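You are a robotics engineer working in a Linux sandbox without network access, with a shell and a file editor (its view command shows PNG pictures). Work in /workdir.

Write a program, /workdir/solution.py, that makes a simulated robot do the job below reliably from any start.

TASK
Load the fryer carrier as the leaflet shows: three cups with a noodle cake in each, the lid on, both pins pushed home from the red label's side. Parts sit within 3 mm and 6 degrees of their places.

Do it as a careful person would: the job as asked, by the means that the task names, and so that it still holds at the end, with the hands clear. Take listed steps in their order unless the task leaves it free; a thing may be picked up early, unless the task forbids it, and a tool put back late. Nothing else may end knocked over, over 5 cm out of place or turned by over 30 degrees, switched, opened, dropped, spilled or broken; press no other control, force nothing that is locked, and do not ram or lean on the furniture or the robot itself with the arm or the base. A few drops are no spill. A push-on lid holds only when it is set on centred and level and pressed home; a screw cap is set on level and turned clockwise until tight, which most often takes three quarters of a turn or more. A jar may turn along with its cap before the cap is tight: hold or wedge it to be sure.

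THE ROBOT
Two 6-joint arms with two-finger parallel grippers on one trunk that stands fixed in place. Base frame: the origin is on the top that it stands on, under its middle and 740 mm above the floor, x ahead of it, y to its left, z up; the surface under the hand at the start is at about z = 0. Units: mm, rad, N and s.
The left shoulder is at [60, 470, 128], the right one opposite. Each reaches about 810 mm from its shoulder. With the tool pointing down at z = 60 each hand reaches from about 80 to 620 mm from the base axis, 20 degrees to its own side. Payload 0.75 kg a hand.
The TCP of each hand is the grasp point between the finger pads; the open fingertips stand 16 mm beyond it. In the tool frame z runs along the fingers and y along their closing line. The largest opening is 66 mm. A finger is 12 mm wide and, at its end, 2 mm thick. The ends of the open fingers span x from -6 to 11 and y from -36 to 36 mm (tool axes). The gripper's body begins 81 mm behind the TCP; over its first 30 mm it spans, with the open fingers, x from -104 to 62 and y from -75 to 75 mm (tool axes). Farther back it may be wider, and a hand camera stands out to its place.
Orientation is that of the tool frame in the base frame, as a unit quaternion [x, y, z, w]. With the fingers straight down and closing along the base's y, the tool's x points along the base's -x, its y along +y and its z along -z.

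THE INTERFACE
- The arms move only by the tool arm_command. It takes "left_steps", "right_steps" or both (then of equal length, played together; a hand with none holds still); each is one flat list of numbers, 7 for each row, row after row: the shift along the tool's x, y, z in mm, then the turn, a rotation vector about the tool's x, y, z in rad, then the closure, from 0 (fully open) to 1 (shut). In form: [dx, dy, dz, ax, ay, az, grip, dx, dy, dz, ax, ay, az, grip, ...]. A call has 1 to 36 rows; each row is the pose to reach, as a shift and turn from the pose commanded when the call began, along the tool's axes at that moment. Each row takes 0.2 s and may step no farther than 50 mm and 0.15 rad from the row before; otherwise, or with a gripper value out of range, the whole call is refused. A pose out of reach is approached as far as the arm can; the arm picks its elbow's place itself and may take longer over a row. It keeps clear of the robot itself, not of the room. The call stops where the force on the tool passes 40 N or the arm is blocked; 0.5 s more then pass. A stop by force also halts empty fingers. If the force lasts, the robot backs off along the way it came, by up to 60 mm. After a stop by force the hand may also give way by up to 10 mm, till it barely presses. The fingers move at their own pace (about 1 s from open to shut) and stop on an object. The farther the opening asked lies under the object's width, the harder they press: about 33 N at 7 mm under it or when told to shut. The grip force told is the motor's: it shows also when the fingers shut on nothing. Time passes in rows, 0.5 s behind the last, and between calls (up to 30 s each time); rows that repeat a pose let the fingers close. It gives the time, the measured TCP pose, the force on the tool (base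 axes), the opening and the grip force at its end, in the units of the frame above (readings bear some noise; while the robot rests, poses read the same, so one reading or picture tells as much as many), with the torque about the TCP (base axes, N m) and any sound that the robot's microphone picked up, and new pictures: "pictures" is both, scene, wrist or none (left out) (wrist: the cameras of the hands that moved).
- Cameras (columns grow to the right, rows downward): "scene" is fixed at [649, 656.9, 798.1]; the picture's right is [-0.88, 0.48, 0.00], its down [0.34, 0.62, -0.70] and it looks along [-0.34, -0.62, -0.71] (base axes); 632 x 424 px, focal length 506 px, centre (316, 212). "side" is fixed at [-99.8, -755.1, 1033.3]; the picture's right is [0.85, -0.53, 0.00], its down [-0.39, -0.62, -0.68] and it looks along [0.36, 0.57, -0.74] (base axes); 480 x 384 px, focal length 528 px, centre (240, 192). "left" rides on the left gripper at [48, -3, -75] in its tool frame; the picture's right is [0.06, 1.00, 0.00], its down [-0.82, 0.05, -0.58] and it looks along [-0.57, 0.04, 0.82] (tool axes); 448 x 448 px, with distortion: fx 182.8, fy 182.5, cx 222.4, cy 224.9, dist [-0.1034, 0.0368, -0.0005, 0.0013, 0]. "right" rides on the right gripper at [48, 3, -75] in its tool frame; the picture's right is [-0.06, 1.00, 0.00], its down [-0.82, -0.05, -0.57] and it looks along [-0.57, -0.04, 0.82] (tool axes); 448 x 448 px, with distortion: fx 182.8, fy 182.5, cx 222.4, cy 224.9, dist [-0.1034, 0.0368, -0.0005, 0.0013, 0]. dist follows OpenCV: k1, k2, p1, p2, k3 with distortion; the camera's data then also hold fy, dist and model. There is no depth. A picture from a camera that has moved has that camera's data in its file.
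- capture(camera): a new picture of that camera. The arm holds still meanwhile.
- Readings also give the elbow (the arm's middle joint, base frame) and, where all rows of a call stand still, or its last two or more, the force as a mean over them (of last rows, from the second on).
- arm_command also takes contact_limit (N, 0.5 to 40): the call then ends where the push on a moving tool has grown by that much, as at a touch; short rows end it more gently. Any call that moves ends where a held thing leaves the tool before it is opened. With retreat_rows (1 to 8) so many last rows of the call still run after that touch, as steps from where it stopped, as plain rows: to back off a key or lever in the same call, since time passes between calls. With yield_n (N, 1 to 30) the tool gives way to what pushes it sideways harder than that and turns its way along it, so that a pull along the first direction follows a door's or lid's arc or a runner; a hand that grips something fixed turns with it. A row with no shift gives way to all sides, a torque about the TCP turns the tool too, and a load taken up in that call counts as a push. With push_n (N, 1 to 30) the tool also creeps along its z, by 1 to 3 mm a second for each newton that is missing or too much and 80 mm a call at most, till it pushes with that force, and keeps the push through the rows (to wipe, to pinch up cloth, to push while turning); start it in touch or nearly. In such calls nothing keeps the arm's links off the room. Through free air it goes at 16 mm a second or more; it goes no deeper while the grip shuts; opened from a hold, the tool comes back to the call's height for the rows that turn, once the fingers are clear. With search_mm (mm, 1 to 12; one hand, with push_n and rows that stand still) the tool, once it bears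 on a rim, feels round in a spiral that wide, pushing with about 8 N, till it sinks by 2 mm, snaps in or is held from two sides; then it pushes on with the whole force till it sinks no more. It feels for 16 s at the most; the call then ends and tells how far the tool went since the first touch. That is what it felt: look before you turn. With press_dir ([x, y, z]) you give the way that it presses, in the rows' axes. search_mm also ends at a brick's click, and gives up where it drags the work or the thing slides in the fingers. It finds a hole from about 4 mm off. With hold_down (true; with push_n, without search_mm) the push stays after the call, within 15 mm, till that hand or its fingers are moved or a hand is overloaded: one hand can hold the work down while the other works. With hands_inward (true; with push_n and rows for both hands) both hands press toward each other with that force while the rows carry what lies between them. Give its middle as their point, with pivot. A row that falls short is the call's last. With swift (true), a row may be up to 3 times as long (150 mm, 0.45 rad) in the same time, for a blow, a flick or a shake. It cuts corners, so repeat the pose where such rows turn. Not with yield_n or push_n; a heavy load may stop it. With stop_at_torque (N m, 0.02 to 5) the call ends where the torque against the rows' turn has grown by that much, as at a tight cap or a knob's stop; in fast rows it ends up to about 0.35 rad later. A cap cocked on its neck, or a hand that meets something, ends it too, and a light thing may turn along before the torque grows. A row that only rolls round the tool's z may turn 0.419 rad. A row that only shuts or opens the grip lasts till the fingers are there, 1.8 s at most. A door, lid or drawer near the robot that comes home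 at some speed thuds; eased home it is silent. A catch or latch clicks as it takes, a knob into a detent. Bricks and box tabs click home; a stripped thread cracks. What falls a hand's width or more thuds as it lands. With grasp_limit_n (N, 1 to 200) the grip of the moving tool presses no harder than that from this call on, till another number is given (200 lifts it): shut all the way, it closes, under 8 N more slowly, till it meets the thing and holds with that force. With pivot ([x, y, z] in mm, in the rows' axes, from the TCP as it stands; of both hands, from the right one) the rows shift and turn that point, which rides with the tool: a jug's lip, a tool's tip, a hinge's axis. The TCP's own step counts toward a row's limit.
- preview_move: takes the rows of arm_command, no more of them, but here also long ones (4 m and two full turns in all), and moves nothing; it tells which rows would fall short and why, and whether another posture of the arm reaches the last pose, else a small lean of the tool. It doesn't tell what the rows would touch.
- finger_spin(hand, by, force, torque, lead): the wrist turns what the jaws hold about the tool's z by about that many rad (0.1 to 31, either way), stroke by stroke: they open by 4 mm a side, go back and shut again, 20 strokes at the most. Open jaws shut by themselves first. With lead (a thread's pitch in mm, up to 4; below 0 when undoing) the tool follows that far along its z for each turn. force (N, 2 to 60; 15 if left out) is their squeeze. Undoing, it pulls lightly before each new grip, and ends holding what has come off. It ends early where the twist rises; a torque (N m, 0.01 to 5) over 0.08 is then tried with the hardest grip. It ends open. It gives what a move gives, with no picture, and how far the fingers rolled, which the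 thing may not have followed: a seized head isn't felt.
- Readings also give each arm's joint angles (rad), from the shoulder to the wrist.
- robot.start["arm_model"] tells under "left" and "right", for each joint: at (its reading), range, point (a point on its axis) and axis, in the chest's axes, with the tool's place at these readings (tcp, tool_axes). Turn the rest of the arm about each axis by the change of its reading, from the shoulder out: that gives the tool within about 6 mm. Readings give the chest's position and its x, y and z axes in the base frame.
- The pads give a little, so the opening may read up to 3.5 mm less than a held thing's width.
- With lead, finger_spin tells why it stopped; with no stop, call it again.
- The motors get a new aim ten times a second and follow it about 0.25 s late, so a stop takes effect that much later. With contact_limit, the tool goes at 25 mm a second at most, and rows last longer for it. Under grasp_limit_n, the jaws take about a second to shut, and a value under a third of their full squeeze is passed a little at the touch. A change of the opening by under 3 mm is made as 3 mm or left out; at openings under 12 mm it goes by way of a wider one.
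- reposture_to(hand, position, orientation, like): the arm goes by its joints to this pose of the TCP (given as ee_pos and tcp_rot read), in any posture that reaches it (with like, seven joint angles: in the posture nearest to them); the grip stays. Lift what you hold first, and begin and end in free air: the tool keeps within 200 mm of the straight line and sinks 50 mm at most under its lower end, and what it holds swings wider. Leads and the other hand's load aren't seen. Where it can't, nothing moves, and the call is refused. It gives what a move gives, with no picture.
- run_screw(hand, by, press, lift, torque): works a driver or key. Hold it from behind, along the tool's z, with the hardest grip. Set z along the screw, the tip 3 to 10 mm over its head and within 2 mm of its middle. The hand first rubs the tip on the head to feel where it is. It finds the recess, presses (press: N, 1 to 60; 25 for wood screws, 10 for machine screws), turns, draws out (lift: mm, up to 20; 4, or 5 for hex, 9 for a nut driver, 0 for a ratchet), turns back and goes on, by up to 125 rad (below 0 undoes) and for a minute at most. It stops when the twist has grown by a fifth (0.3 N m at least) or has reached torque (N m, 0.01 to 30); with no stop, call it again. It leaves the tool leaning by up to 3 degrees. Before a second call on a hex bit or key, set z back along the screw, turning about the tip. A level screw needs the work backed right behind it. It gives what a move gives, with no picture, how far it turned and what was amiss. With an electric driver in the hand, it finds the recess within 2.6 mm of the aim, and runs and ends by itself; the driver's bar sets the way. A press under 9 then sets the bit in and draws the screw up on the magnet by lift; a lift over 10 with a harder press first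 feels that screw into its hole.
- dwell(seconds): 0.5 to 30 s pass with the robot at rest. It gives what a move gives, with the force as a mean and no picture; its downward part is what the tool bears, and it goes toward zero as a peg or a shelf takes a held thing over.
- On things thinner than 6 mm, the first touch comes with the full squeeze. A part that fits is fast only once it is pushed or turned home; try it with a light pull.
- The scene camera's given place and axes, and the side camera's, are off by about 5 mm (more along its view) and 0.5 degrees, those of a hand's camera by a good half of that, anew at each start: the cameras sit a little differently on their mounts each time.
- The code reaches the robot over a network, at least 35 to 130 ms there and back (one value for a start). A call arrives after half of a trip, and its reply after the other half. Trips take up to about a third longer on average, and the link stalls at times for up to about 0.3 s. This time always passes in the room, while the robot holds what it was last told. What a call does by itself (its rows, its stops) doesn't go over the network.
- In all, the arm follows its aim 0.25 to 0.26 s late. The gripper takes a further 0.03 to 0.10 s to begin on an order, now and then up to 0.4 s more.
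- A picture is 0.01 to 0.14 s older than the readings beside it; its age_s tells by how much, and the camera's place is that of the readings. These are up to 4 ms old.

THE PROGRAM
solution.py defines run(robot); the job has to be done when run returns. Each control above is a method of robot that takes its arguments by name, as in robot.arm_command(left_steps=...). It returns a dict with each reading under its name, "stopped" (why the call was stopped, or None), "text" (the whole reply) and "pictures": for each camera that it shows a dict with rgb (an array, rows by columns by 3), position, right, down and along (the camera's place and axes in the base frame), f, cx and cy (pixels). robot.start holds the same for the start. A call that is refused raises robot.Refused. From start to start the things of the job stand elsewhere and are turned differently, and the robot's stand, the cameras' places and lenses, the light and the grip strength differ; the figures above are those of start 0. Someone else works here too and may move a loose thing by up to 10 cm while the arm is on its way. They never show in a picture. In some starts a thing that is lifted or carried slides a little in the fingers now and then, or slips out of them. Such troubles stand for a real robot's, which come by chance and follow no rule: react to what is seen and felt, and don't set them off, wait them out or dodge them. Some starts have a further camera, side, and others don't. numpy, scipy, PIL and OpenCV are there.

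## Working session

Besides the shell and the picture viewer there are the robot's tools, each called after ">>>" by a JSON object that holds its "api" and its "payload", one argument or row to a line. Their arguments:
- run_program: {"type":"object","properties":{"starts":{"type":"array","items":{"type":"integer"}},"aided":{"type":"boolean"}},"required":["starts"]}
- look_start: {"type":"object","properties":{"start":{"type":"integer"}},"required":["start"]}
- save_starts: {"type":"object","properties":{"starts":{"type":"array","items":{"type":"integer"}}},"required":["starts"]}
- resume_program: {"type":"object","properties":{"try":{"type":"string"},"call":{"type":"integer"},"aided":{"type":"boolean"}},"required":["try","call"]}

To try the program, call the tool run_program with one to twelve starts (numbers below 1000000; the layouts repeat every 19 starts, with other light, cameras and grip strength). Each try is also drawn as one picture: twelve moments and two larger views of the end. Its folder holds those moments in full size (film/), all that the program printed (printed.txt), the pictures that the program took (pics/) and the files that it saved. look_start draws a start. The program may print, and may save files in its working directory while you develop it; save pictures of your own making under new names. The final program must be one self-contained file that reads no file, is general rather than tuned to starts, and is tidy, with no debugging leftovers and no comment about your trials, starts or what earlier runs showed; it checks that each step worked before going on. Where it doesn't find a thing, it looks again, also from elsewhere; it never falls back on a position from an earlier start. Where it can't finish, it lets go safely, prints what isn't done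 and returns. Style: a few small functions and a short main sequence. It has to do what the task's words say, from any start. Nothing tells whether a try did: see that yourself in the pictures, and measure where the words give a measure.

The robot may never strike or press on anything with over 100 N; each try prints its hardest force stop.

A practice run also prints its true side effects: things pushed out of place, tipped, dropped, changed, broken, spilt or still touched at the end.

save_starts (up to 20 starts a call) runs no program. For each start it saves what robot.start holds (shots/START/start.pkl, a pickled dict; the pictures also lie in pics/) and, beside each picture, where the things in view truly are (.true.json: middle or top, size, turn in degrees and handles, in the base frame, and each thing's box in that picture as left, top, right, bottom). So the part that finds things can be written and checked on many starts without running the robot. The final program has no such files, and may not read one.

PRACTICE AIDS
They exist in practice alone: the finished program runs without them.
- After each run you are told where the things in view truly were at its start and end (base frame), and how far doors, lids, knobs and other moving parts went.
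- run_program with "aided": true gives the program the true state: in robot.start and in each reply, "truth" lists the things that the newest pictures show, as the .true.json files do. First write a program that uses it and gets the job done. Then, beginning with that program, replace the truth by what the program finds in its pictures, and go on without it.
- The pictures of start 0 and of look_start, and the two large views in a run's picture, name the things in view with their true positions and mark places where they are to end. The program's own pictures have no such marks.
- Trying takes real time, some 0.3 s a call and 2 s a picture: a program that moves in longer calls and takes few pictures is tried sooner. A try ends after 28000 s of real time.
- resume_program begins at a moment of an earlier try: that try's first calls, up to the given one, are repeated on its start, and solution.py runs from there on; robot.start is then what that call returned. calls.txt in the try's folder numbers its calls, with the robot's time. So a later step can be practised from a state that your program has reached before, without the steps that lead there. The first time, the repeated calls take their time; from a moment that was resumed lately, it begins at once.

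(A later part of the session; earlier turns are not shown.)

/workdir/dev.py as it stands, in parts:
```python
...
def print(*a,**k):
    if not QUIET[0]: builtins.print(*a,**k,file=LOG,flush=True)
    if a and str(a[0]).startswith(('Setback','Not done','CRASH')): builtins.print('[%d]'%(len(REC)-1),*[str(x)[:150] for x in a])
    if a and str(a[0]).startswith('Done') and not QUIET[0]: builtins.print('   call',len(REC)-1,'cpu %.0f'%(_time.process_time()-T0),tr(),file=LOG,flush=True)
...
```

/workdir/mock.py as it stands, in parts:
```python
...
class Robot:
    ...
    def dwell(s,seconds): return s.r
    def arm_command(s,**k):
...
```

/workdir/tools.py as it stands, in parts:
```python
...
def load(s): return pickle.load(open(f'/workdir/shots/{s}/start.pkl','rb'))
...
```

>>> {"api": "run_program", "payload": {
  "starts": [80,78,84,85,86,87,88,89],
  "aided": true
}}

```text
start 80: the program ran to its end; ended at 800 s after 432 calls; force stops 0; side effects: none; picture: runs/017_start80/film.png
truly, at the start (base frame, mm): fryer carrier middle [343.0, 47.0, 43.0], turned -90.0 degrees; perforated steel cup middle [158.0, 66.0, 23.0], turned 130.0 degrees; small noodle cake middle [226.0, -187.0, 22.0], turned -81.0 degrees; perforated steel cup middle [206.0, 366.0, 23.0], turned -19.0 degrees; small noodle cake middle [303.0, -251.0, 22.0], turned -41.0 degrees; perforated steel cup middle [88.0, 217.0, 23.0], turned -179.0 degrees; small noodle cake middle [355.0, -167.0, 22.0], turned -1.0 degrees; carrier lid middle [469.0, 435.0, 16.0], turned -35.0 degrees; brass locking pin middle [386.0, 241.0, 9.0], turned -89.0 degrees; brass locking pin middle [171.0, 254.0, 9.0], turned -170.0 degrees; white cake dish middle [297.0, -214.0, 8.0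], turned -81.0 degrees; leaflet middle [597.0, -241.0, 133.0], turned -83.0 degrees
truly, at the end (base frame, mm): fryer carrier middle [337.0, 47.0, 43.0], turned -90.0 degrees; perforated steel cup middle [263.0, 47.0, 31.0], turned 101.0 degrees; small noodle cake middle [262.0, -23.0, 30.0], turned -51.0 degrees; perforated steel cup middle [263.0, 115.0, 31.0], turned -80.0 degrees; small noodle cake middle [264.0, 116.0, 30.0], turned -16.0 degrees; perforated steel cup middle [262.0, -20.0, 31.0], turned -165.0 degrees; small noodle cake middle [265.0, 45.0, 30.0], turned -7.0 degrees; carrier lid middle [263.0, 46.0, 70.0], turned -90.0 degrees; brass locking pin middle [259.0, -65.0, 67.0], turned -90.0 degrees; brass locking pin middle [260.0, 159.0, 67.0], turned -90.0 degrees; white cake dish middle [297.0, -214.0, 8.0], turned -81.0 degrees; leaflet middle [597.0, -241.0, 133.0], turned -83.0 degrees

start 78: the program ran to its end; ended at 817 s after 438 calls; force stops 0; side effects: none; picture: runs/017_start78/film.png
truly, at the start (base frame, mm): fryer carrier middle [285.0, 138.0, 43.0], turned 95.0 degrees; perforated steel cup middle [50.0, 333.0, 23.0], turned -113.0 degrees; small noodle cake middle [130.0, -205.0, 22.0], turned -84.0 degrees; perforated steel cup middle [229.0, 444.0, 23.0], turned 106.0 degrees; small noodle cake middle [202.0, -273.0, 22.0], turned -44.0 degrees; perforated steel cup middle [322.0, 449.0, 23.0], turned 180.0 degrees; small noodle cake middle [260.0, -192.0, 22.0], turned -4.0 degrees; carrier lid middle [512.0, 251.0, 16.0], turned -69.0 degrees; brass locking pin middle [472.0, -3.0, 9.0], turned 4.0 degrees; brass locking pin middle [236.0, -47.0, 9.0], turned -55.0 degrees; leaflet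 middle [625.0, -125.0, 133.0], turned -89.0 degrees; white cake dish middle [199.0, -236.0, 8.0], turned -84.0 degrees
truly, at the end (base frame, mm): fryer carrier middle [263.0, 120.0, 43.0], turned 93.0 degrees; perforated steel cup middle [341.0, 56.0, 31.0], turned -81.0 degrees; small noodle cake middle [335.0, 189.0, 30.0], turned 54.0 degrees; perforated steel cup middle [338.0, 124.0, 31.0], turned 20.0 degrees; small noodle cake middle [342.0, 57.0, 30.0], turned -35.0 degrees; perforated steel cup middle [335.0, 192.0, 31.0], turned 123.0 degrees; small noodle cake middle [340.0, 124.0, 30.0], turned 111.0 degrees; carrier lid middle [337.0, 123.0, 70.0], turned -87.0 degrees; brass locking pin middle [347.0, 12.0, 67.0], turned 93.0 degrees; brass locking pin middle [335.0, 236.0, 67.0], turned 93.0 degrees; white cake dish middle [199.0, -236.0, 8.0], turned -84.0 degrees

start 84: the program ran to its end; ended at 845 s after 489 calls; force stops 0; side effects: none; picture: runs/017_start84/film.png
truly, at the start (base frame, mm): fryer carrier middle [424.0, 12.0, 43.0], turned -92.0 degrees; perforated steel cup middle [211.0, 58.0, 23.0], turned 174.0 degrees; small noodle cake middle [341.0, -218.0, 22.0], turned -100.0 degrees; perforated steel cup middle [184.0, 246.0, 23.0], turned 65.0 degrees; small noodle cake middle [393.0, -302.0, 22.0], turned -60.0 degrees; perforated steel cup middle [621.0, 316.0, 23.0], turned 117.0 degrees; small noodle cake middle [470.0, -239.0, 22.0], turned -20.0 degrees; carrier lid middle [277.0, 364.0, 16.0], turned -178.0 degrees; brass locking pin middle [173.0, -47.0, 9.0], turned 84.0 degrees; brass locking pin middle [262.0, -33.0, 9.0], turned 17.0 degrees; white cake dish middle [399.0, -265.0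, 8.0], turned -100.0 degrees; leaflet middle [675.0, -262.0, 133.0], turned -93.0 degrees
truly, at the end (base frame, mm): fryer carrier middle [419.0, 13.0, 43.0], turned -92.0 degrees; perforated steel cup middle [343.0, -53.0, 31.0], turned 159.0 degrees; small noodle cake middle [343.0, -54.0, 30.0], turned -79.0 degrees; perforated steel cup middle [344.0, 15.0, 31.0], turned 80.0 degrees; small noodle cake middle [345.0, 83.0, 30.0], turned -25.0 degrees; perforated steel cup middle [347.0, 82.0, 31.0], turned 52.0 degrees; small noodle cake middle [343.0, 16.0, 30.0], turned 18.0 degrees; carrier lid middle [345.0, 16.0, 70.0], turned -92.0 degrees; brass locking pin middle [339.0, -97.0, 67.0], turned -92.0 degrees; brass locking pin middle [344.0, 127.0, 67.0], turned -93.0 degrees; white cake dish middle [399.0, -265.0, 8.0], turned -100.0 degrees; leaflet middle [675.0, -262.0, 133.0], turned -93.0 degrees
[265] Setback: the left arm stopped in row 7 (left hand): the held thing left the tool; the commanded pose is now the measured one

start 85: the program ran to its end; ended at 752 s after 404 calls; force stops 0; side effects: none; picture: runs/017_start85/film.png
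truly, at the start (base frame, mm): fryer carrier middle [401.0, 123.0, 43.0], turned -84.0 degrees; perforated steel cup middle [225.0, 407.0, 23.0], turned 153.0 degrees; small noodle cake middle [185.0, -110.0, 22.0], turned -110.0 degrees; perforated steel cup middle [188.0, 296.0, 23.0], turned -91.0 degrees; small noodle cake middle [220.0, -203.0, 22.0], turned -70.0 degrees; perforated steel cup middle [361.0, 494.0, 23.0], turned 154.0 degrees; small noodle cake middle [307.0, -156.0, 22.0], turned -30.0 degrees; carrier lid middle [549.0, 435.0, 16.0], turned 14.0 degrees; brass locking pin middle [431.0, 308.0, 9.0], turned 72.0 degrees; brass locking pin middle [157.0, 205.0, 9.0], turned -57.0 degrees; white cake dish middle [233.0, -168.0, 8.0], turned -110.0 degrees; leaflet middle [664.0, -46.0, 133.0], turned -88.0 degrees
truly, at the end (base frame, mm): fryer carrier middle [402.0, 126.0, 43.0], turned -82.0 degrees; perforated steel cup middle [328.0, 115.0, 31.0], turned 115.0 degrees; small noodle cake middle [328.0, 116.0, 30.0], turned -74.0 degrees; perforated steel cup middle [318.0, 183.0, 31.0], turned 55.0 degrees; perforated steel cup middle [338.0, 48.0, 31.0], turned 101.0 degrees; small noodle cake middle [316.0, 181.0, 30.0], turned -13.0 degrees; carrier lid middle [328.0, 115.0, 70.0], turned -82.0 degrees; brass locking pin middle [341.0, 4.0, 67.0], turned -82.0 degrees; brass locking pin middle [309.0, 226.0, 67.0], turned -82.0 degrees; white cake dish middle [233.0, -168.0, 8.0], turned -110.0 degrees
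[90] Setback: the cup is not where it was

start 86: the program ran to its end; ended at 748 s after 398 calls; force stops 0; side effects: carrier cake broken; picture: runs/017_start86/film.png
truly, at the start (base frame, mm): fryer carrier middle [350.0, 48.0, 43.0], turned -88.0 degrees; perforated steel cup middle [425.0, 314.0, 23.0], turned -74.0 degrees; small noodle cake middle [246.0, -173.0, 22.0], turned -97.0 degrees; perforated steel cup middle [539.0, 281.0, 23.0], turned 0.0 degrees; small noodle cake middle [302.0, -255.0, 22.0], turned -57.0 degrees; perforated steel cup middle [331.0, 247.0, 23.0], turned -12.0 degrees; small noodle cake middle [375.0, -189.0, 22.0], turned -17.0 degrees; carrier lid middle [242.0, 452.0, 16.0], turned 47.0 degrees; brass locking pin middle [195.0, 228.0, 9.0], turned 100.0 degrees; brass locking pin middle [171.0, 84.0, 9.0], turned 137.0 degrees; white cake dish middle [306.0, -218.0, 8.0], turned -97.0 degrees; leaflet middle [598.0, -235.0, 133.0], turned -87.0 degrees
truly, at the end (base frame, mm): fryer carrier middle [344.0, 46.0, 43.0], turned -88.0 degrees; perforated steel cup middle [269.0, 43.0, 31.0], turned -118.0 degrees; small noodle cake middle [272.0, -25.0, 30.0], turned -44.0 degrees; perforated steel cup middle [272.0, -25.0, 31.0], turned -47.0 degrees; small noodle cake middle [265.0, 113.0, 30.0], turned -39.0 degrees; perforated steel cup middle [266.0, 111.0, 31.0], turned 20.0 degrees; small noodle cake middle [269.0, 42.0, 30.0], turned -5.0 degrees; carrier lid middle [269.0, 42.0, 70.0], turned 92.0 degrees; brass locking pin middle [262.0, 155.0, 67.0], turned -88.0 degrees; brass locking pin middle [271.0, -69.0, 67.0], turned -88.0 degrees; white cake dish middle [306.0, -218.0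, 8.0], turned -97.0 degrees; leaflet middle [598.0, -235.0, 133.0], turned -87.0 degrees

start 87: the program ran to its end; ended at 687 s after 389 calls; force stops 0; side effects: none; picture: runs/017_start87/film.png
truly, at the start (base frame, mm): fryer carrier middle [357.0, 69.0, 43.0], turned -99.0 degrees; perforated steel cup middle [168.0, 162.0, 23.0], turned -121.0 degrees; small noodle cake middle [241.0, -219.0, 22.0], turned -93.0 degrees; perforated steel cup middle [165.0, 331.0, 23.0], turned 6.0 degrees; small noodle cake middle [302.0, -297.0, 22.0], turned -53.0 degrees; perforated steel cup middle [267.0, 291.0, 23.0], turned -75.0 degrees; small noodle cake middle [371.0, -226.0, 22.0], turned -13.0 degrees; carrier lid middle [501.0, 278.0, 16.0], turned -3.0 degrees; brass locking pin middle [41.0, 182.0, 9.0], turned -148.0 degrees; brass locking pin middle [163.0, 19.0, 9.0], turned -37.0 degrees; white cake dish middle [304.0, -259.0, 8.0], turned -93.0 degrees; leaflet middle [621.0, -194.0, 133.0], turned -91.0 degrees
truly, at the end (base frame, mm): fryer carrier middle [352.0, 70.0, 43.0], turned -99.0 degrees; perforated steel cup middle [268.0, 14.0, 31.0], turned 170.0 degrees; small noodle cake middle [291.0, 147.0, 30.0], turned -73.0 degrees; perforated steel cup middle [289.0, 148.0, 31.0], turned -93.0 degrees; small noodle cake middle [281.0, 82.0, 30.0], turned -32.0 degrees; perforated steel cup middle [279.0, 81.0, 31.0], turned -143.0 degrees; small noodle cake middle [267.0, 16.0, 30.0], turned 25.0 degrees; carrier lid middle [278.0, 80.0, 70.0], turned -99.0 degrees; brass locking pin middle [292.0, 192.0, 67.0], turned -99.0 degrees; brass locking pin middle [259.0, -29.0, 67.0], turned -99.0 degrees;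 white cake dish middle [304.0, -259.0, 8.0], turned -93.0 degrees; leaflet middle [621.0, -194.0, 133.0], turned -91.0 degrees
[174] Setback: the cake is not where it was

start 88: the program ran to its end; ended at 725 s after 392 calls; force stops 0; side effects: none; picture: runs/017_start88/film.png
truly, at the start (base frame, mm): fryer carrier middle [359.0, 68.0, 43.0], turned -86.0 degrees; perforated steel cup middle [109.0, 152.0, 23.0], turned 174.0 degrees; small noodle cake middle [224.0, -212.0, 22.0], turned -97.0 degrees; perforated steel cup middle [228.0, 372.0, 23.0], turned -13.0 degrees; small noodle cake middle [278.0, -295.0, 22.0], turned -57.0 degrees; perforated steel cup middle [230.0, 267.0, 23.0], turned -157.0 degrees; small noodle cake middle [353.0, -229.0, 22.0], turned -17.0 degrees; carrier lid middle [569.0, 297.0, 16.0], turned 3.0 degrees; brass locking pin middle [151.0, 244.0, 9.0], turned -164.0 degrees; brass locking pin middle [112.0, 36.0, 9.0], turned 80.0 degrees; white cake dish middle [283.0, -257.0, 8.0], turned -97.0 degrees; leaflet middle [616.0, -128.0, 133.0], turned -89.0 degrees
truly, at the end (base frame, mm): fryer carrier middle [355.0, 68.0, 43.0], turned -86.0 degrees; perforated steel cup middle [286.0, -6.0, 31.0], turned 132.0 degrees; small noodle cake middle [279.0, 65.0, 30.0], turned -106.0 degrees; perforated steel cup middle [280.0, 62.0, 31.0], turned 7.0 degrees; small noodle cake middle [273.0, 130.0, 30.0], turned -34.0 degrees; perforated steel cup middle [275.0, 130.0, 31.0], turned 88.0 degrees; small noodle cake middle [285.0, -6.0, 30.0], turned 36.0 degrees; carrier lid middle [281.0, 63.0, 70.0], turned -86.0 degrees; brass locking pin middle [269.0, 174.0, 67.0], turned -86.0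 degrees; brass locking pin middle [286.0, -50.0, 67.0], turned -85.0 degrees; white cake dish middle [283.0, -257.0, 8.0], turned -97.0 degrees
[66] Setback: the cup is not where it was

start 89: the program ran to its end; ended at 751 s after 412 calls; force stops 0; side effects: none; picture: runs/017_start89/film.png
truly, at the start (base frame, mm): fryer carrier middle [430.0, 100.0, 43.0], turned -89.0 degrees; perforated steel cup middle [243.0, 159.0, 23.0], turned -25.0 degrees; small noodle cake middle [322.0, -184.0, 22.0], turned -77.0 degrees; perforated steel cup middle [635.0, 452.0, 23.0], turned 46.0 degrees; small noodle cake middle [402.0, -242.0, 22.0], turned -37.0 degrees; perforated steel cup middle [526.0, 293.0, 23.0], turned 15.0 degrees; small noodle cake middle [448.0, -154.0, 22.0], turned 3.0 degrees; carrier lid middle [226.0, 360.0, 16.0], turned -84.0 degrees; brass locking pin middle [433.0, 304.0, 9.0], turned 119.0 degrees; brass locking pin middle [199.0, -76.0, 9.0], turned 177.0 degrees; white cake dish middle [393.0, -205.0, 8.0], turned -77.0 degrees; leaflet middle [684.0, -127.0, 133.0], turned -90.0 degrees
truly, at the end (base frame, mm): fryer carrier middle [423.0, 102.0, 43.0], turned -88.0 degrees; perforated steel cup middle [347.0, 99.0, 31.0], turned -8.0 degrees; small noodle cake middle [348.0, 99.0, 30.0], turned -62.0 degrees; perforated steel cup middle [345.0, 168.0, 31.0], turned 3.0 degrees; small noodle cake middle [346.0, 169.0, 30.0], turned -32.0 degrees; perforated steel cup middle [351.0, 32.0, 31.0], turned -30.0 degrees; small noodle cake middle [354.0, 33.0, 30.0], turned 15.0 degrees; carrier lid middle [347.0, 99.0, 70.0], turned 92.0 degrees; brass locking pin middle [341.0, 212.0, 67.0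], turned -88.0 degrees; brass locking pin middle [349.0, -12.0, 67.0], turned -89.0 degrees; white cake dish middle [393.0, -205.0, 8.0], turned -77.0 degrees
```

```bash
cd /workdir && grep -nE "PICK|fingers|lower|settle|load |Done|Setback|\[[0-9]+\] \[" runs/017_start86/log.txt | awk '/Done: cup 3/{f=1} f' | head -90 | cut -c1-170; cat runs/017_start86/printed.txt | head; ls runs/017_start86
```

```text
165:Done: cup 3
167:PICK [141] cake right cost 1.9 [ 244.7 -174.2   41.1] pitch 0.05 [ 1.   0.1  2.1 -0.   0.9  0.2]
170:  settle True 1 [ 0.5 -0.7 -1.5] [-0.2  0.   0.1]
171:  lower [151] True 2 [ 0.2 -0.5  0.2] [ 0.3  0.1 -0.3] [0.8, 3.5, 4.8]
172:  settle True 0 [ 0.2 -0.5  0.2] [ 0.3  0.1 -0.3]
173:  fingers [152] right 0 37.8 10.6
176:  load [153] cake ref [-1.   0.  -0.2] [-0.  -0.1 -0. ]
179:  load [157] cake  [-0.1  0.  -1.2] [-0.1 -0.1 -0. ]
183:  load [159] cake  [-0.1  0.  -1.3] [-0.  -0.1 -0. ]
185:  settle True 3 [-0.2 -0.5 -1. ] [-0.1  0.3  0. ]
186:  lower [164] True 2 [ 0.7 -0.2  1. ] [ 0.1 -0.1 -0.1] [-1.1, -3.9, 5.7]
187:  settle True 0 [ 0.7 -0.2  1. ] [ 0.1 -0.1 -0.1]
189:Done: cake 1
191:PICK [167] cake right cost 2.7 [ 372.6 -192.8   41.3] pitch 0.25 [ 0.7  0.2  2.   0.   0.7 -0.1]
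194:  settle True 1 [ 0.  -0.3 -0.1] [-0.   0.1  0.1]
195:  lower [176] True 2 [-0.6  0.6  0.2] [-0.  -0.2  0. ] [-0.3, 0.8, 4.2]
196:  settle True 0 [-0.6  0.6  0.2] [-0.  -0.2  0. ]
197:  fingers [177] right 0 37.4 5.1
200:  load [178] cake ref [-1.3  0.  -0.2] [-0.1 -0.1 -0. ]
203:  load [182] cake  [ 0.3 -0.   1.2] [ 0. -0. -0.]
207:  load [184] cake  [ 0.3 -0.   1.1] [ 0.1 -0.  -0. ]
209:  settle False 10 [-0.3  1.2  0.6] [0.3 0.  0.3]
210:  lower [196] True 2 [-0.1 -0.6  0.1] [-0.1 -0.   0.2] [0.8, 4.2, 4.7]
211:  settle True 0 [-0.1 -0.6  0.1] [-0.1 -0.   0.2]
213:Done: cake 2
215:PICK [199] cake right cost 3.9 [ 297.1 -259.6   41.1] pitch 0.45 [ 0.7 -0.1  2.5  0.1  0.3 -0.2]
218:  settle True 1 [-0.4  0.5 -0.5] [0.  0.1 0.1]
219:  lower [208] True 2 [ 1.4 -0.9  0.1] [-0.1 -0.2 -0.6] [2.3, -0.2, 6.3]
220:  settle True 0 [ 1.4 -0.9  0.1] [-0.1 -0.2 -0.6]
221:  fingers [209] right 0 37.3 13.8
224:  load [210] cake ref [-2.2  0.  -0.4] [-0.  -0.3 -0. ]
227:  load [214] cake  [-0.3  0.  -0.7] [-0.  -0.2 -0. ]
231:  load [216] cake  [-0.2 -0.  -0.3] [ 0.  -0.2 -0. ]
233:  settle True 2 [ 0.1 -0.4 -1.1] [ 0.   0.  -0.2]
234:  lower [220] True 2 [-0.2  0.7  2.8] [ 0.3 -0.2  0.2] [1.0, 3.8, 4.5]
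235:  settle False 5 [ 0.1 -0.2 -1.1] [-0. -0.  0.]
237:Done: cake 3
239:PICK [228] lid left cost 1.8 [245.1 448.6  27.1] pitch 0.05 [ 0.1 -0.3  2.6  0.   0.9 -2.3]
242:  settle True 1 [ 0.3 -0.3 -1.3] [-0.   0.2 -0.5]
243:  lower [238] True 2 [-0.4  0.5  0.1] [0.1 0.  0. ] [0.4, -1.0, 7.3]
244:  settle True 0 [-0.4  0.5  0.1] [0.1 0.  0. ]
245:  fingers [239] left 0 15.5 33.0
248:  load [240] lid ref [-0.4  0.1 -0.2] [-0.2  0.2 -0.6]
251:  load [244] lid  [ 0.5  0.  -1.5] [-0.4  3.   0.3]
255:  load [247] lid TURNED [0.5 0.  0. ] [-0.6  5.7 -0. ]
257:  settle True 2 [-0.  -0.   0.4] [ 0.1  0.1 -0.1]
259:  lower [252] True 2 [-0.  -0.4  0.8] [0.1 0.2 0.2] [-2.0, -0.2, 5.3]
262:  load [253] lid  [-0.1  0.   0.2] [ 0.2 -0.7  0.3]
265:Done: lid
268:PICK [256] pin right cost 12.0 [179.8  91.5  19.6] pitch 0.25 [ 1.4  0.7  1.1 -0.2  1.  -2.5]
271:  settle True 1 [-0.3 -1.  -1.6] [-0.4  0.1 -0.1]
272:  lower [266] True 2 [ 0.4 -0.1  0.4] [-0.1  0.2 -0.1] [0.8, 3.5, 4.2]
273:  settle True 0 [ 0.4 -0.1  0.4] [-0.1  0.2 -0.1]
274:  fingers [267] right 0 17.4 32.9
277:  load [268] pin ref [-0.1  0.1  0.1] [0.1 0.1 0.5]
279:  fingers [275] left 0 0.0 26.3
280:  settle True 1 [ 0.4 -0.6 -0.3] [ 0.3 -0.1  0. ]
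281:  lower [279] True 2 [ 0.8 -0.7  1.9] [-0.5 -0.2  0.3] [1.0, 0.2, 6.4]
284:  load [282] pin  [ 0.1 -0.  -0.4] [-0.1 -0.4 -0.5]
288:  load [285] pin  [ 0.2  0.  -0.6] [ 0.2 -0.2 -0.5]
293:  settle True 1 [-0.9  0.1  0. ] [-0.3  0.1  0.2]
296:  load [290] pin  [ 0.  -0.  -0.1] [ 0.1 -0.  -0.4]
300:  load [293] pin  [-0.1 -0.   0. ] [-0.4  0.1 -0.3]
304:  load [296] pin  [-0.3 -0.   0.5] [-0.2 -0.  -0.2]
308:  load [299] pin  [-0.1  0.   0.1] [-0.1 -0.  -0.6]
312:  load [302] pin  [-0.8 -0.   1.3] [ 0.1 -0.5 -0.6]
316:  load [305] pin  [ 0.   0.  -0.2] [-0.   0.  -0.5]
321:  settle True 1 [-0.3 -0.6 -0.3] [ 0.1 -0.  -0. ]
322:  lower [320] True 2 [-0.6 -0.3 -1.3] [-0.   0.1 -0. ] [0.3, 3.5, 4.7]
323:  settle True 0 [-0.6 -0.3 -0.3] [-0.   0.1 -0. ]
324:  fingers [321] right 0 39.8 33.4
327:Done: pin 1
330:PICK [325] pin left cost 9.7 [213.2 227.5  20.6] pitch 0.05 [ 1.   0.   2.3  0.   0.9 -2. ]
333:  settle True 1 [-0.3  0.2 -0.8] [-0.2  0.1  0.2]
334:  lower [336] True 2 [ 0.4 -0.1 -0.2] [ 0.1  0.1 -0.1] [1.2, 0.3, 6.1]
335:  settle True 0 [ 0.4 -0.1 -0.2] [ 0.1  0.1 -0.1]
336:  fingers [337] left 0 17.4 33.2
339:  load [338] pin ref [-0.1  0.  -0.7] [-0.3  0.  -0.7]
341:  fingers [345] right 0 0.0 24.4
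342:  settle True 1 [ 0.  -1.4 -0.3] [-0.2  0.3  0.1]
343:  lower [349] True 2 [-0.2  1.3  1.1] [ 0.3  0.1 -0.1] [1.5, 3.4, 5.4]
346:  load [352] pin  [ 0.1 -0.  -0.5] [ 0.1 -0.4  0.9]
350:  load [355] pin  [ 0.  -0.  -0.5] [-0.1  0.1  0.3]
355:  settle True 4 [-0.2 -0.6  0.4] [-0.1  0.1 -0.1]
358:  load [363] pin  [ 0.1 -0.  -0.6] [-0.1  0.   0.3]
362:  load [366] pin  [ 0.  -0.  -0.4] [-0.1 -0.   0.2]
366:  load [369] pin  [ 0.1 -0.  -0.5] [0.1 0.  0.1]
370:  load [372] pin  [ 0.  -0.  -0.5] [0.1 0.  0.3]
374:  load [375] pin  [ 0.1  0.  -0.7] [-0.   0.   0.1]
379:  settle True 1 [0.2 0.5 0.2] [-0.1 -0.1  0.2]
calls.txt
film
film.png
log.txt
moves.pkl
ov
pics
printed.txt
rec.pkl
solution.py
```

```bash
cd /workdir && grep -hE "fingers .* (left|right) 0 3[4-8]" runs/01[2-7]*/log.txt | awk '{print $5,$6}' | sort -k2 -n | tail -40 | tr '\n' ';'; echo; for f in runs/01[4-7]*; do echo -n "$(basename $f): "; grep -hE "fingers .* (left|right) 0 (3[0-8]|4[1-9])" $f/log.txt | awk '{printf "%s/%s ", $5,$6}'; grep -h "side eff" $f/printed.txt | head -1; echo; done
```

```text
38.9 0.3;38.9 0.4;37.1 0.8;38.5 0.9;38.6 0.9;38.8 1.0;38.1 1.2;38.2 1.2;37.8 2.0;38.3 2.0;38.3 2.9;38.5 3.1;37.4 5.1;37.4 5.5;38.7 6.1;37.4 8.2;37.4 8.2;37.8 9.7;37.8 10.6;37.4 13.4;37.3 13.8;
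014_start57: 
014_start58: 38.9/0.3 41.4/1.5 37.4/8.2 
014_start59: 38.5/3.1 38.9/0.4 37.4/13.4 
014_start60: 
014_start63: 
014_start73: 38.5/0.9 
015_start76: 
015_start77: 
015_start78: 
015_start79: 
015_start80: 
015_start81: 
015_start82: 
015_start83: 
016_start76: 
016_start77: 38.2/1.2 37.8/2.0 
016_start78: 42.0/1.6 41.9/2.0 
016_start79: 38.8/1.0 
016_start80: 
016_start81: 42.0/2.5 41.0/1.9 41.8/1.7 
016_start82: 
016_start83: 37.8/9.7 
017_start78: 41.1/2.2 41.9/1.2 
017_start80: 38.7/6.1 38.1/1.2 
017_start84: 38.6/0.9 
017_start85: 37.4/8.2 
017_start86: 37.8/10.6 37.4/5.1 37.3/13.8 
017_start87: 38.3/2.0 
017_start88: 37.4/5.5 38.3/2.9 37.1/0.8 
017_start89: 41.6/1.8 41.6/2.3 
```

```bash
cd /workdir && python3 - <<'E'
import pickle
R=pickle.load(open('runs/017_start86/rec.pkl','rb'))
for k in list(range(150,167))+list(range(207,228)):
    n,a,r=R[k]
    if n=='arm_command': print(k,{x:y for x,y in a.items() if 'steps' not in x},len(a.get('right_steps',[]))//7,r['time_s'],r['right_finger_gap'],r['right_finger_force'],r['right_force'],r['right_ee_pos'])
print(R[209][2]['text'][:1500])
E
```

```text
150 {} 5 290.4 65.9 0.2 [2.3, 2.3, 5.0] [243.0, -167.0, 48.7]
151 {} 3 291.6 65.9 0.0 [0.8, 3.5, 4.8] [243.7, -167.7, 42.0]
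152 {'grasp_limit_n': 3} 4 294.9 37.8 10.6 [-0.3, -1.0, 6.1] [242.9, -169.1, 40.3]
154 {} 7 297.3 37.0 4.2 [-0.7, -1.3, -8.7] [242.7, -169.0, 82.8]
155 {} 4 298.8 37.0 4.0 [0.5, -0.6, -7.8] [242.4, -169.5, 157.5]
156 {} 15 302.4 37.0 4.1 [-7.6, -17.0, -6.9] [272.6, -18.2, 166.4]
158 {} 6 304.8 37.0 3.8 [1.0, 2.9, 5.1] [274.1, -20.2, 104.8]
160 {} 2 306.5 37.0 3.9 [1.9, 4.7, 4.4] [273.1, -20.2, 92.9]
161 {} 2 307.5 37.0 4.6 [-8.2, -13.9, -3.3] [274.4, -19.5, 94.2]
162 {} 2 308.5 37.0 4.4 [5.9, 13.0, 0.3] [273.4, -19.7, 93.4]
163 {} 3 309.7 36.8 4.1 [2.1, 2.3, 6.1] [274.2, -18.1, 85.7]
164 {} 4 311.6 38.9 5.1 [-1.1, -3.9, 5.7] [274.3, -18.8, 77.9]
165 {'grasp_limit_n': 200} 4 313.6 65.8 0.0 [-0.4, -3.5, 2.2] [273.4, -19.0, 73.7]
166 {} 6 315.5 65.8 0.0 [0.3, -1.2, -7.5] [272.9, -18.9, 138.9]
207 {} 5 374.2 65.6 0.0 [0.1, 1.4, 5.8] [297.7, -254.6, 49.9]
208 {} 3 375.4 65.6 0.0 [2.3, -0.2, 6.3] [300.0, -255.8, 43.8]
209 {'grasp_limit_n': 3} 4 378.8 37.3 13.8 [-0.1, -0.7, 3.8] [300.0, -255.9, 43.8]
211 {} 6 381.1 34.6 4.4 [-0.2, -0.1, -9.4] [299.0, -255.0, 84.5]
212 {} 4 382.5 34.6 5.2 [0.9, -0.9, -9.1] [299.7, -255.9, 157.0]
213 {} 26 388.4 34.6 5.0 [1.1, 2.2, 4.0] [265.5, 115.5, 166.4]
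215 {} 5 390.6 34.6 4.6 [1.0, 4.1, 4.5] [266.4, 113.3, 106.9]
217 {} 2 392.3 34.6 4.1 [1.3, 5.4, 4.3] [267.2, 112.5, 96.1]
218 {} 2 393.3 34.6 4.2 [-7.1, -20.4, -3.7] [267.1, 113.2, 97.0]
219 {} 3 394.5 34.6 4.1 [0.6, -0.8, 3.5] [267.4, 113.2, 85.8]
220 {} 3 395.7 34.6 4.5 [1.0, 3.8, 4.5] [267.2, 114.1, 80.9]
221 {} 2 396.8 34.6 5.0 [0.0, 1.8, 3.4] [266.0, 113.8, 77.5]
222 {} 2 397.8 34.6 4.2 [-4.0, -14.9, -2.5] [267.6, 112.4, 76.8]
223 {} 2 398.8 34.6 4.7 [-4.9, -14.9, -3.8] [268.9, 115.3, 82.0]
224 {} 2 399.8 34.6 4.1 [2.7, 11.3, 1.4] [268.1, 114.9, 81.3]
225 {} 2 400.8 34.6 4.9 [5.5, 15.2, 0.4] [267.8, 113.4, 78.1]
226 {'grasp_limit_n': 200} 4 402.6 65.6 0.1 [4.0, 12.5, 0.2] [267.1, 113.6, 78.2]
227 {} 6 404.4 65.6 0.0 [-1.1, -2.7, -7.9] [267.1, 113.1, 142.4]
time_s: 378.8
left_ee_pos: [305.4, 473.9, 227.3]
left_tcp_rot: [-0.024, 1.0, 0.002, -0.017]
left_force: [9.6, -0.1, 2.9]
left_mean force: [9.42, -0.82, 3.51]
left_wrist_torque: [-0.06, 0.0, 0.04]
left_finger_gap: 65.9
left_finger_force: 0.0
left_joint angles: [-0.014, -0.353, 0.0, 1.934, -0.003, 1.595, 0.033]
left_elbow: [12.0, 469.0, 430.1]
right_ee_pos: [300.0, -255.9, 43.8]
right_tcp_rot: [-0.387, 0.891, 0.084, 0.22]
right_force: [-0.1, -0.7, 3.8]
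right_mean force: [0.12, -0.4, 4.03]
right_wrist_torque: [0.09, -0.07, -0.02]
right_finger_gap: 37.3
right_finger_force: 13.8
right_joint angles: [0.709, -0.138, 0.0, 2.492, 0.099, 0.312, -0.199]
right_elbow: [74.0, -457.9, 433.0]
right joints allow a turn about the tool's z of: [3.316, -2.793]
chest position: [0.1, 0.1, 127.8]
chest axes: [[1.0, 0.0, 0.0], [0.0, 1.0, 0.0], [0.0, 0.0, 1.0]]
```

```bash
cd /workdir && python3 - <<'E'
import pickle,glob
R=pickle.load(open('runs/017_start86/rec.pkl','rb'))
for k,(n,a,r) in enumerate(R):
    if r.get('truth') and r.get('pictures') and (k==0 or 140<k<260):
        print(k,[(t['centre'],t['tilt'],t.get('size')) for t in r['truth'] if 'noodle' in t['name']])
print([t for t in R[-1][2].get('truth',[]) if 'noodle' in t['name']])
print([t for t in R[0][2].get('truth',[]) if 'noodle' in t['name']][0])
for d in sorted(glob.glob('runs/01[2-7]*')):
    try: R=pickle.load(open(d+'/rec.pkl','rb'))
    except: continue
    o=[]
    for k,(n,a,r) in enumerate(R):
        if a.get('grasp_limit_n')==3:
            s='left' if 'left_steps' in a else 'right'
            nx=[R[j][2] for j in range(k+1,min(k+6,len(R))) if R[j][0]=='arm_command']
            if nx: o.append('%.1f %.1f/%.1f>%.1f/%.1f'%(r['time_s']-R[k-1][2]['time_s'],r[s+'_finger_gap'],r[s+'_finger_force'],nx[0][s+'_finger_gap'],nx[0][s+'_finger_force']))
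    print(d[5:],' | '.join(o))
E
```

```text
0 [([246.0, -173.0, 22.0], 0, [46.0, 46.0, 36.0]), ([302.0, -255.0, 22.0], 0, [46.0, 46.0, 36.0]), ([375.0, -189.0, 22.0], 0, [46.0, 46.0, 36.0])]
141 [([246.0, -173.0, 22.0], 0, [46.0, 46.0, 36.0]), ([302.0, -255.0, 22.0], 0, [46.0, 46.0, 36.0]), ([375.0, -189.0, 22.0], 0, [46.0, 46.0, 36.0])]
146 [([246.0, -173.0, 22.0], 0, [46.0, 46.0, 36.0]), ([302.0, -255.0, 22.0], 0, [46.0, 46.0, 36.0]), ([375.0, -189.0, 22.0], 0, [46.0, 46.0, 36.0])]
148 [([246.0, -173.0, 22.0], 0, [46.0, 46.0, 36.0]), ([302.0, -255.0, 22.0], 0, [46.0, 46.0, 36.0]), ([375.0, -189.0, 22.0], 0, [46.0, 46.0, 36.0])]
153 [([247.0, -172.0, 22.0], 0, [46.0, 46.0, 36.0]), ([302.0, -255.0, 22.0], 0, [46.0, 46.0, 36.0]), ([375.0, -189.0, 22.0], 0, [46.0, 46.0, 36.0])]
157 [([276.0, -19.0, 147.0], 0, [46.0, 46.0, 36.0]), ([302.0, -255.0, 22.0], 0, [46.0, 46.0, 36.0]), ([375.0, -189.0, 22.0], 0, [46.0, 46.0, 36.0])]
159 [([278.0, -22.0, 86.0], 1, [46.0, 46.0, 36.0]), ([302.0, -255.0, 22.0], 0, [46.0, 46.0, 36.0]), ([375.0, -189.0, 22.0], 0, [46.0, 46.0, 36.0])]
167 [([277.0, -26.0, 61.0], 25, [46.0, 46.0, 36.0]), ([302.0, -255.0, 22.0], 0, [46.0, 46.0, 36.0]), ([375.0, -189.0, 22.0], 0, [46.0, 46.0, 36.0])]
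171 [([277.0, -26.0, 61.0], 25, [46.0, 46.0, 36.0]), ([302.0, -255.0, 22.0], 0, [46.0, 46.0, 36.0]), ([375.0, -189.0, 22.0], 0, [46.0, 46.0, 36.0])]
173 [([277.0, -26.0, 61.0], 25, [46.0, 46.0, 36.0]), ([302.0, -255.0, 22.0], 0, [46.0, 46.0, 36.0]), ([375.0, -189.0, 22.0], 0, [46.0, 46.0, 36.0])]
178 [([277.0, -26.0, 61.0], 25, [46.0, 46.0, 36.0]), ([302.0, -255.0, 22.0], 0, [46.0, 46.0, 36.0]), ([374.0, -189.0, 22.0], 0, [46.0, 46.0, 36.0])]
182 [([277.0, -26.0, 61.0], 25, [46.0, 46.0, 36.0]), ([302.0, -255.0, 22.0], 0, [46.0, 46.0, 36.0]), ([276.0, 46.0, 147.0], 0, [46.0, 46.0, 36.0])]
184 [([277.0, -26.0, 61.0], 25, [46.0, 46.0, 36.0]), ([302.0, -255.0, 22.0], 0, [46.0, 46.0, 36.0]), ([272.0, 44.0, 85.0], 0, [46.0, 46.0, 36.0])]
199 [([277.0, -26.0, 61.0], 25, [46.0, 46.0, 36.0]), ([302.0, -255.0, 22.0], 0, [46.0, 46.0, 36.0]), ([276.0, 42.0, 30.0], 0, [46.0, 46.0, 36.0])]
203 [([277.0, -26.0, 61.0], 25, [46.0, 46.0, 36.0]), ([302.0, -255.0, 22.0], 0, [46.0, 46.0, 36.0]), ([276.0, 42.0, 30.0], 0, [46.0, 46.0, 36.0])]
205 [([277.0, -26.0, 61.0], 25, [46.0, 46.0, 36.0]), ([302.0, -255.0, 22.0], 0, [46.0, 46.0, 36.0]), ([276.0, 42.0, 30.0], 0, [46.0, 46.0, 36.0])]
210 [([277.0, -26.0, 61.0], 25, [46.0, 46.0, 36.0]), ([303.0, -256.0, 22.0], 0, [46.0, 46.0, 36.0]), ([276.0, 42.0, 30.0], 0, [46.0, 46.0, 36.0])]
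214 [([277.0, -26.0, 61.0], 25, [46.0, 46.0, 36.0]), ([271.0, 116.0, 144.0], 0, [46.0, 46.0, 36.0]), ([276.0, 42.0, 30.0], 0, [46.0, 46.0, 36.0])]
216 [([277.0, -26.0, 61.0], 25, [46.0, 46.0, 36.0]), ([272.0, 113.0, 85.0], 0, [46.0, 46.0, 36.0]), ([276.0, 42.0, 30.0], 0, [46.0, 46.0, 36.0])]
228 [([277.0, -26.0, 61.0], 25, [46.0, 46.0, 36.0]), ([272.0, 115.0, 30.0], 0, [46.0, 46.0, 36.0]), ([276.0, 42.0, 30.0], 0, [46.0, 46.0, 36.0])]
233 [([277.0, -26.0, 61.0], 25, [46.0, 46.0, 36.0]), ([272.0, 115.0, 30.0], 0, [46.0, 46.0, 36.0]), ([276.0, 42.0, 30.0], 0, [46.0, 46.0, 36.0])]
235 [([277.0, -26.0, 61.0], 25, [46.0, 46.0, 36.0]), ([272.0, 115.0, 30.0], 0, [46.0, 46.0, 36.0]), ([276.0, 42.0, 30.0], 0, [46.0, 46.0, 36.0])]
240 [([277.0, -26.0, 61.0], 25, [46.0, 46.0, 36.0]), ([272.0, 115.0, 30.0], 0, [46.0, 46.0, 36.0]), ([276.0, 42.0, 30.0], 0, [46.0, 46.0, 36.0])]
244 [([277.0, -26.0, 61.0], 25, [46.0, 46.0, 36.0]), ([272.0, 115.0, 30.0], 0, [46.0, 46.0, 36.0]), ([276.0, 42.0, 30.0], 0, [46.0, 46.0, 36.0])]
247 [([277.0, -26.0, 61.0], 25, [46.0, 46.0, 36.0]), ([272.0, 115.0, 30.0], 0, [46.0, 46.0, 36.0]), ([276.0, 42.0, 30.0], 0, [46.0, 46.0, 36.0])]
253 [([277.0, -23.0, 30.0], 0, [46.0, 46.0, 36.0]), ([272.0, 115.0, 30.0], 0, [46.0, 46.0, 36.0]), ([276.0, 42.0, 30.0], 0, [46.0, 46.0, 36.0])]
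256 [([277.0, -23.0, 30.0], 0, [46.0, 46.0, 36.0]), ([272.0, 115.0, 30.0], 0, [46.0, 46.0, 36.0]), ([276.0, 42.0, 30.0], 0, [46.0, 46.0, 36.0])]
[{'name': 'small noodle cake', 'centre': [272.0, -25.0, 30.0], 'size': [46.0, 46.0, 36.0], 'yaw': -44.0, 'tilt': 0, 'foot_top_z': [12.0, 48.0]}, {'name': 'small noodle cake', 'centre': [265.0, 113.0, 30.0], 'size': [46.0, 46.0, 36.0], 'yaw': -39.0, 'tilt': 0, 'foot_top_z': [12.0, 48.0]}, {'name': 'small noodle cake', 'centre': [269.0, 42.0, 30.0], 'size': [46.0, 46.0, 36.0], 'yaw': -5.0, 'tilt': 0, 'foot_top_z': [12.0, 48.0]}]
{'name': 'small noodle cake', 'centre': [246.0, -173.0, 22.0], 'size': [46.0, 46.0, 36.0], 'yaw': -97.0, 'tilt': 0, 'foot_top_z': [4.0, 40.0]}
013_start40 
013_start42 
013_start44 
013_start47 
013_start48 
013_start50 
013_start51 
013_start52 
013_start53 
013_start54 
013_start55 
013_start56 
014_start58 3.4 38.9/0.3>38.9/4.1 | 3.6 41.4/1.5>41.4/1.5 | 3.7 39.6/3.1>39.6/2.7 | 3.6 37.4/8.2>37.7/4.8
014_start59 3.6 38.5/3.1>38.9/2.9 | 3.6 38.9/0.4>38.9/3.1 | 3.7 37.4/13.4>36.7/4.7
014_start73 3.8 38.5/0.9>37.4/4.5 | 3.8 39.0/1.2>39.6/2.7 | 3.6 39.8/2.2>39.8/2.6
015_start76 
015_start77 
015_start78 
015_start79 
015_start80 
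015_start81 
015_start82 
015_start83 
016_start76 3.2 40.0/2.5>40.0/2.9 | 3.0 40.5/2.7>40.5/2.6 | 3.5 39.1/1.7>38.8/4.0
016_start77 3.7 39.0/2.0>39.4/4.0 | 3.5 39.0/2.6>39.8/3.4 | 3.4 38.2/1.2>38.6/3.9 | 3.3 37.8/2.0>38.2/3.9
016_start78 3.5 42.0/1.6>41.4/1.7 | 3.4 41.9/2.0>41.7/1.3 | 3.3 40.4/0.3>40.0/2.0
016_start79 3.6 38.8/1.0>37.6/4.4 | 3.4 39.1/1.7>38.8/2.8 | 3.3 39.5/2.0>38.0/2.1
016_start80 
016_start81 3.3 42.0/2.5>42.0/1.6 | 3.5 41.0/1.9>41.0/1.9 | 3.5 41.8/1.7>41.8/1.6
016_start82 3.4 39.3/0.9>39.9/3.6 | 3.3 39.9/10.9>41.7/2.1 | 3.3 39.3/2.7>39.6/2.9
016_start83 3.5 39.9/2.9>39.9/2.7 | 3.8 39.3/1.8>39.1/2.2 | 3.5 37.8/9.7>38.2/3.6
017_start78 3.4 40.6/2.2>40.6/2.3 | 3.5 41.1/2.2>40.8/2.4 | 3.3 41.9/1.2>41.5/1.1
017_start80 3.4 38.7/6.1>38.0/3.7 | 3.4 39.1/0.3>39.0/2.4 | 3.3 38.1/1.2>37.3/3.9
017_start84 3.3 39.0/8.5>39.0/2.5 | 3.3 38.6/0.9>39.0/2.5 | 2.9 39.5/2.5>39.5/2.5
017_start85 3.3 39.4/1.9>39.4/2.9 | 3.4 39.1/2.6>39.1/2.5 | 3.3 37.4/8.2>37.5/4.5
017_start86 3.3 37.8/10.6>37.0/4.2 | 3.4 37.4/5.1>37.6/4.3 | 3.4 37.3/13.8>34.6/4.4
017_start87 3.8 38.3/2.0>38.9/4.0 | 3.3 39.6/10.1>39.4/4.2 | 3.4 40.3/3.4>40.3/3.6
017_start88 3.3 37.4/5.5>37.7/4.0 | 4.0 38.3/2.9>38.6/3.1 | 3.6 37.1/0.8>37.4/3.8
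017_start89 3.3 41.6/1.8>41.6/1.4 | 3.4 41.6/2.3>41.6/1.3 | 3.5 40.9/1.9>40.9/1.8 | 3.6 39.9/2.8>39.9/2.7
```

```bash
cd /workdir && sed -n 205,214p runs/017_start86/calls.txt | cut -c1-150; cat > solution.py <<'E'
def run(robot):
    r=robot.dwell(seconds=1)
    print(r['right_finger_gap'],r['right_finger_force'])
E
```

```text
205 371.2 s capture
206 372.6 s arm_command
207 374.2 s arm_command
208 375.4 s arm_command
209 378.8 s arm_command
210 379.0 s capture
211 381.1 s arm_command
212 382.5 s arm_command
213 388.4 s arm_command
214 388.5 s capture
```

>>> {"api": "resume_program", "payload": {
  "try": "017_start86",
  "call": 228
}}

```text
start 86: the program ran to its end; ended at 406 s after 1 calls; force stops 0; side effects: carrier cake broken; picture: runs/018_start86/film.png
truly, at the start (base frame, mm): fryer carrier middle [350.0, 48.0, 43.0], turned -88.0 degrees; perforated steel cup middle [425.0, 314.0, 23.0], turned -74.0 degrees; small noodle cake middle [246.0, -173.0, 22.0], turned -97.0 degrees; perforated steel cup middle [539.0, 281.0, 23.0], turned 0.0 degrees; small noodle cake middle [302.0, -255.0, 22.0], turned -57.0 degrees; perforated steel cup middle [331.0, 247.0, 23.0], turned -12.0 degrees; small noodle cake middle [375.0, -189.0, 22.0], turned -17.0 degrees; carrier lid middle [242.0, 452.0, 16.0], turned 47.0 degrees; brass locking pin middle [195.0, 228.0, 9.0], turned 100.0 degrees; brass locking pin middle [171.0, 84.0, 9.0], turned 137.0 degrees; white cake dish middle [306.0, -218.0, 8.0], turned -97.0 degrees; leaflet middle [598.0, -235.0, 133.0], turned -87.0 degrees
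truly, at the end (base frame, mm): fryer carrier middle [350.0, 48.0, 43.0], turned -88.0 degrees; perforated steel cup middle [275.0, 44.0, 31.0], turned -119.0 degrees; small noodle cake middle [277.0, -26.0, 61.0], turned -49.0 degrees; perforated steel cup middle [277.0, -23.0, 31.0], turned -47.0 degrees; small noodle cake middle [272.0, 115.0, 30.0], turned -39.0 degrees; perforated steel cup middle [273.0, 114.0, 31.0], turned 20.0 degrees; small noodle cake middle [276.0, 42.0, 30.0], turned -8.0 degrees; carrier lid middle [242.0, 452.0, 16.0], turned 47.0 degrees; brass locking pin middle [195.0, 228.0, 9.0], turned 100.0 degrees; brass locking pin middle [171.0, 84.0, 9.0], turned 137.0 degrees; white cake dish middle [306.0, -218.0, 8.0], turned -97.0 degrees
65.6 0.0
```

>>> {"api": "resume_program", "payload": {
  "try": "017_start86",
  "call": 208
}}

```text
start 86: the program ran to its end; ended at 377 s after 1 calls; force stops 0; side effects: none; picture: runs/019_start86/film.png
truly, at the start (base frame, mm): fryer carrier middle [350.0, 48.0, 43.0], turned -88.0 degrees; perforated steel cup middle [425.0, 314.0, 23.0], turned -74.0 degrees; small noodle cake middle [246.0, -173.0, 22.0], turned -97.0 degrees; perforated steel cup middle [539.0, 281.0, 23.0], turned 0.0 degrees; small noodle cake middle [302.0, -255.0, 22.0], turned -57.0 degrees; perforated steel cup middle [331.0, 247.0, 23.0], turned -12.0 degrees; small noodle cake middle [375.0, -189.0, 22.0], turned -17.0 degrees; carrier lid middle [242.0, 452.0, 16.0], turned 47.0 degrees; brass locking pin middle [195.0, 228.0, 9.0], turned 100.0 degrees; brass locking pin middle [171.0, 84.0, 9.0], turned 137.0 degrees; white cake dish middle [306.0, -218.0, 8.0], turned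 -97.0 degrees; leaflet middle [598.0, -235.0, 133.0], turned -87.0 degrees
truly, at the end (base frame, mm): fryer carrier middle [350.0, 48.0, 43.0], turned -88.0 degrees; perforated steel cup middle [275.0, 44.0, 31.0], turned -119.0 degrees; small noodle cake middle [277.0, -26.0, 61.0], turned -49.0 degrees; perforated steel cup middle [277.0, -23.0, 31.0], turned -47.0 degrees; small noodle cake middle [302.0, -255.0, 22.0], turned -57.0 degrees; perforated steel cup middle [273.0, 113.0, 31.0], turned 19.0 degrees; small noodle cake middle [276.0, 42.0, 30.0], turned -8.0 degrees; carrier lid middle [242.0, 452.0, 16.0], turned 47.0 degrees; brass locking pin middle [195.0, 228.0, 9.0], turned 100.0 degrees; brass locking pin middle [171.0, 84.0, 9.0], turned 137.0 degrees; white cake dish middle [306.0, -218.0, 8.0], turned -97.0 degrees; leaflet middle [598.0, -235.0, 133.0], turned -87.0 degrees
65.6 0.0
```

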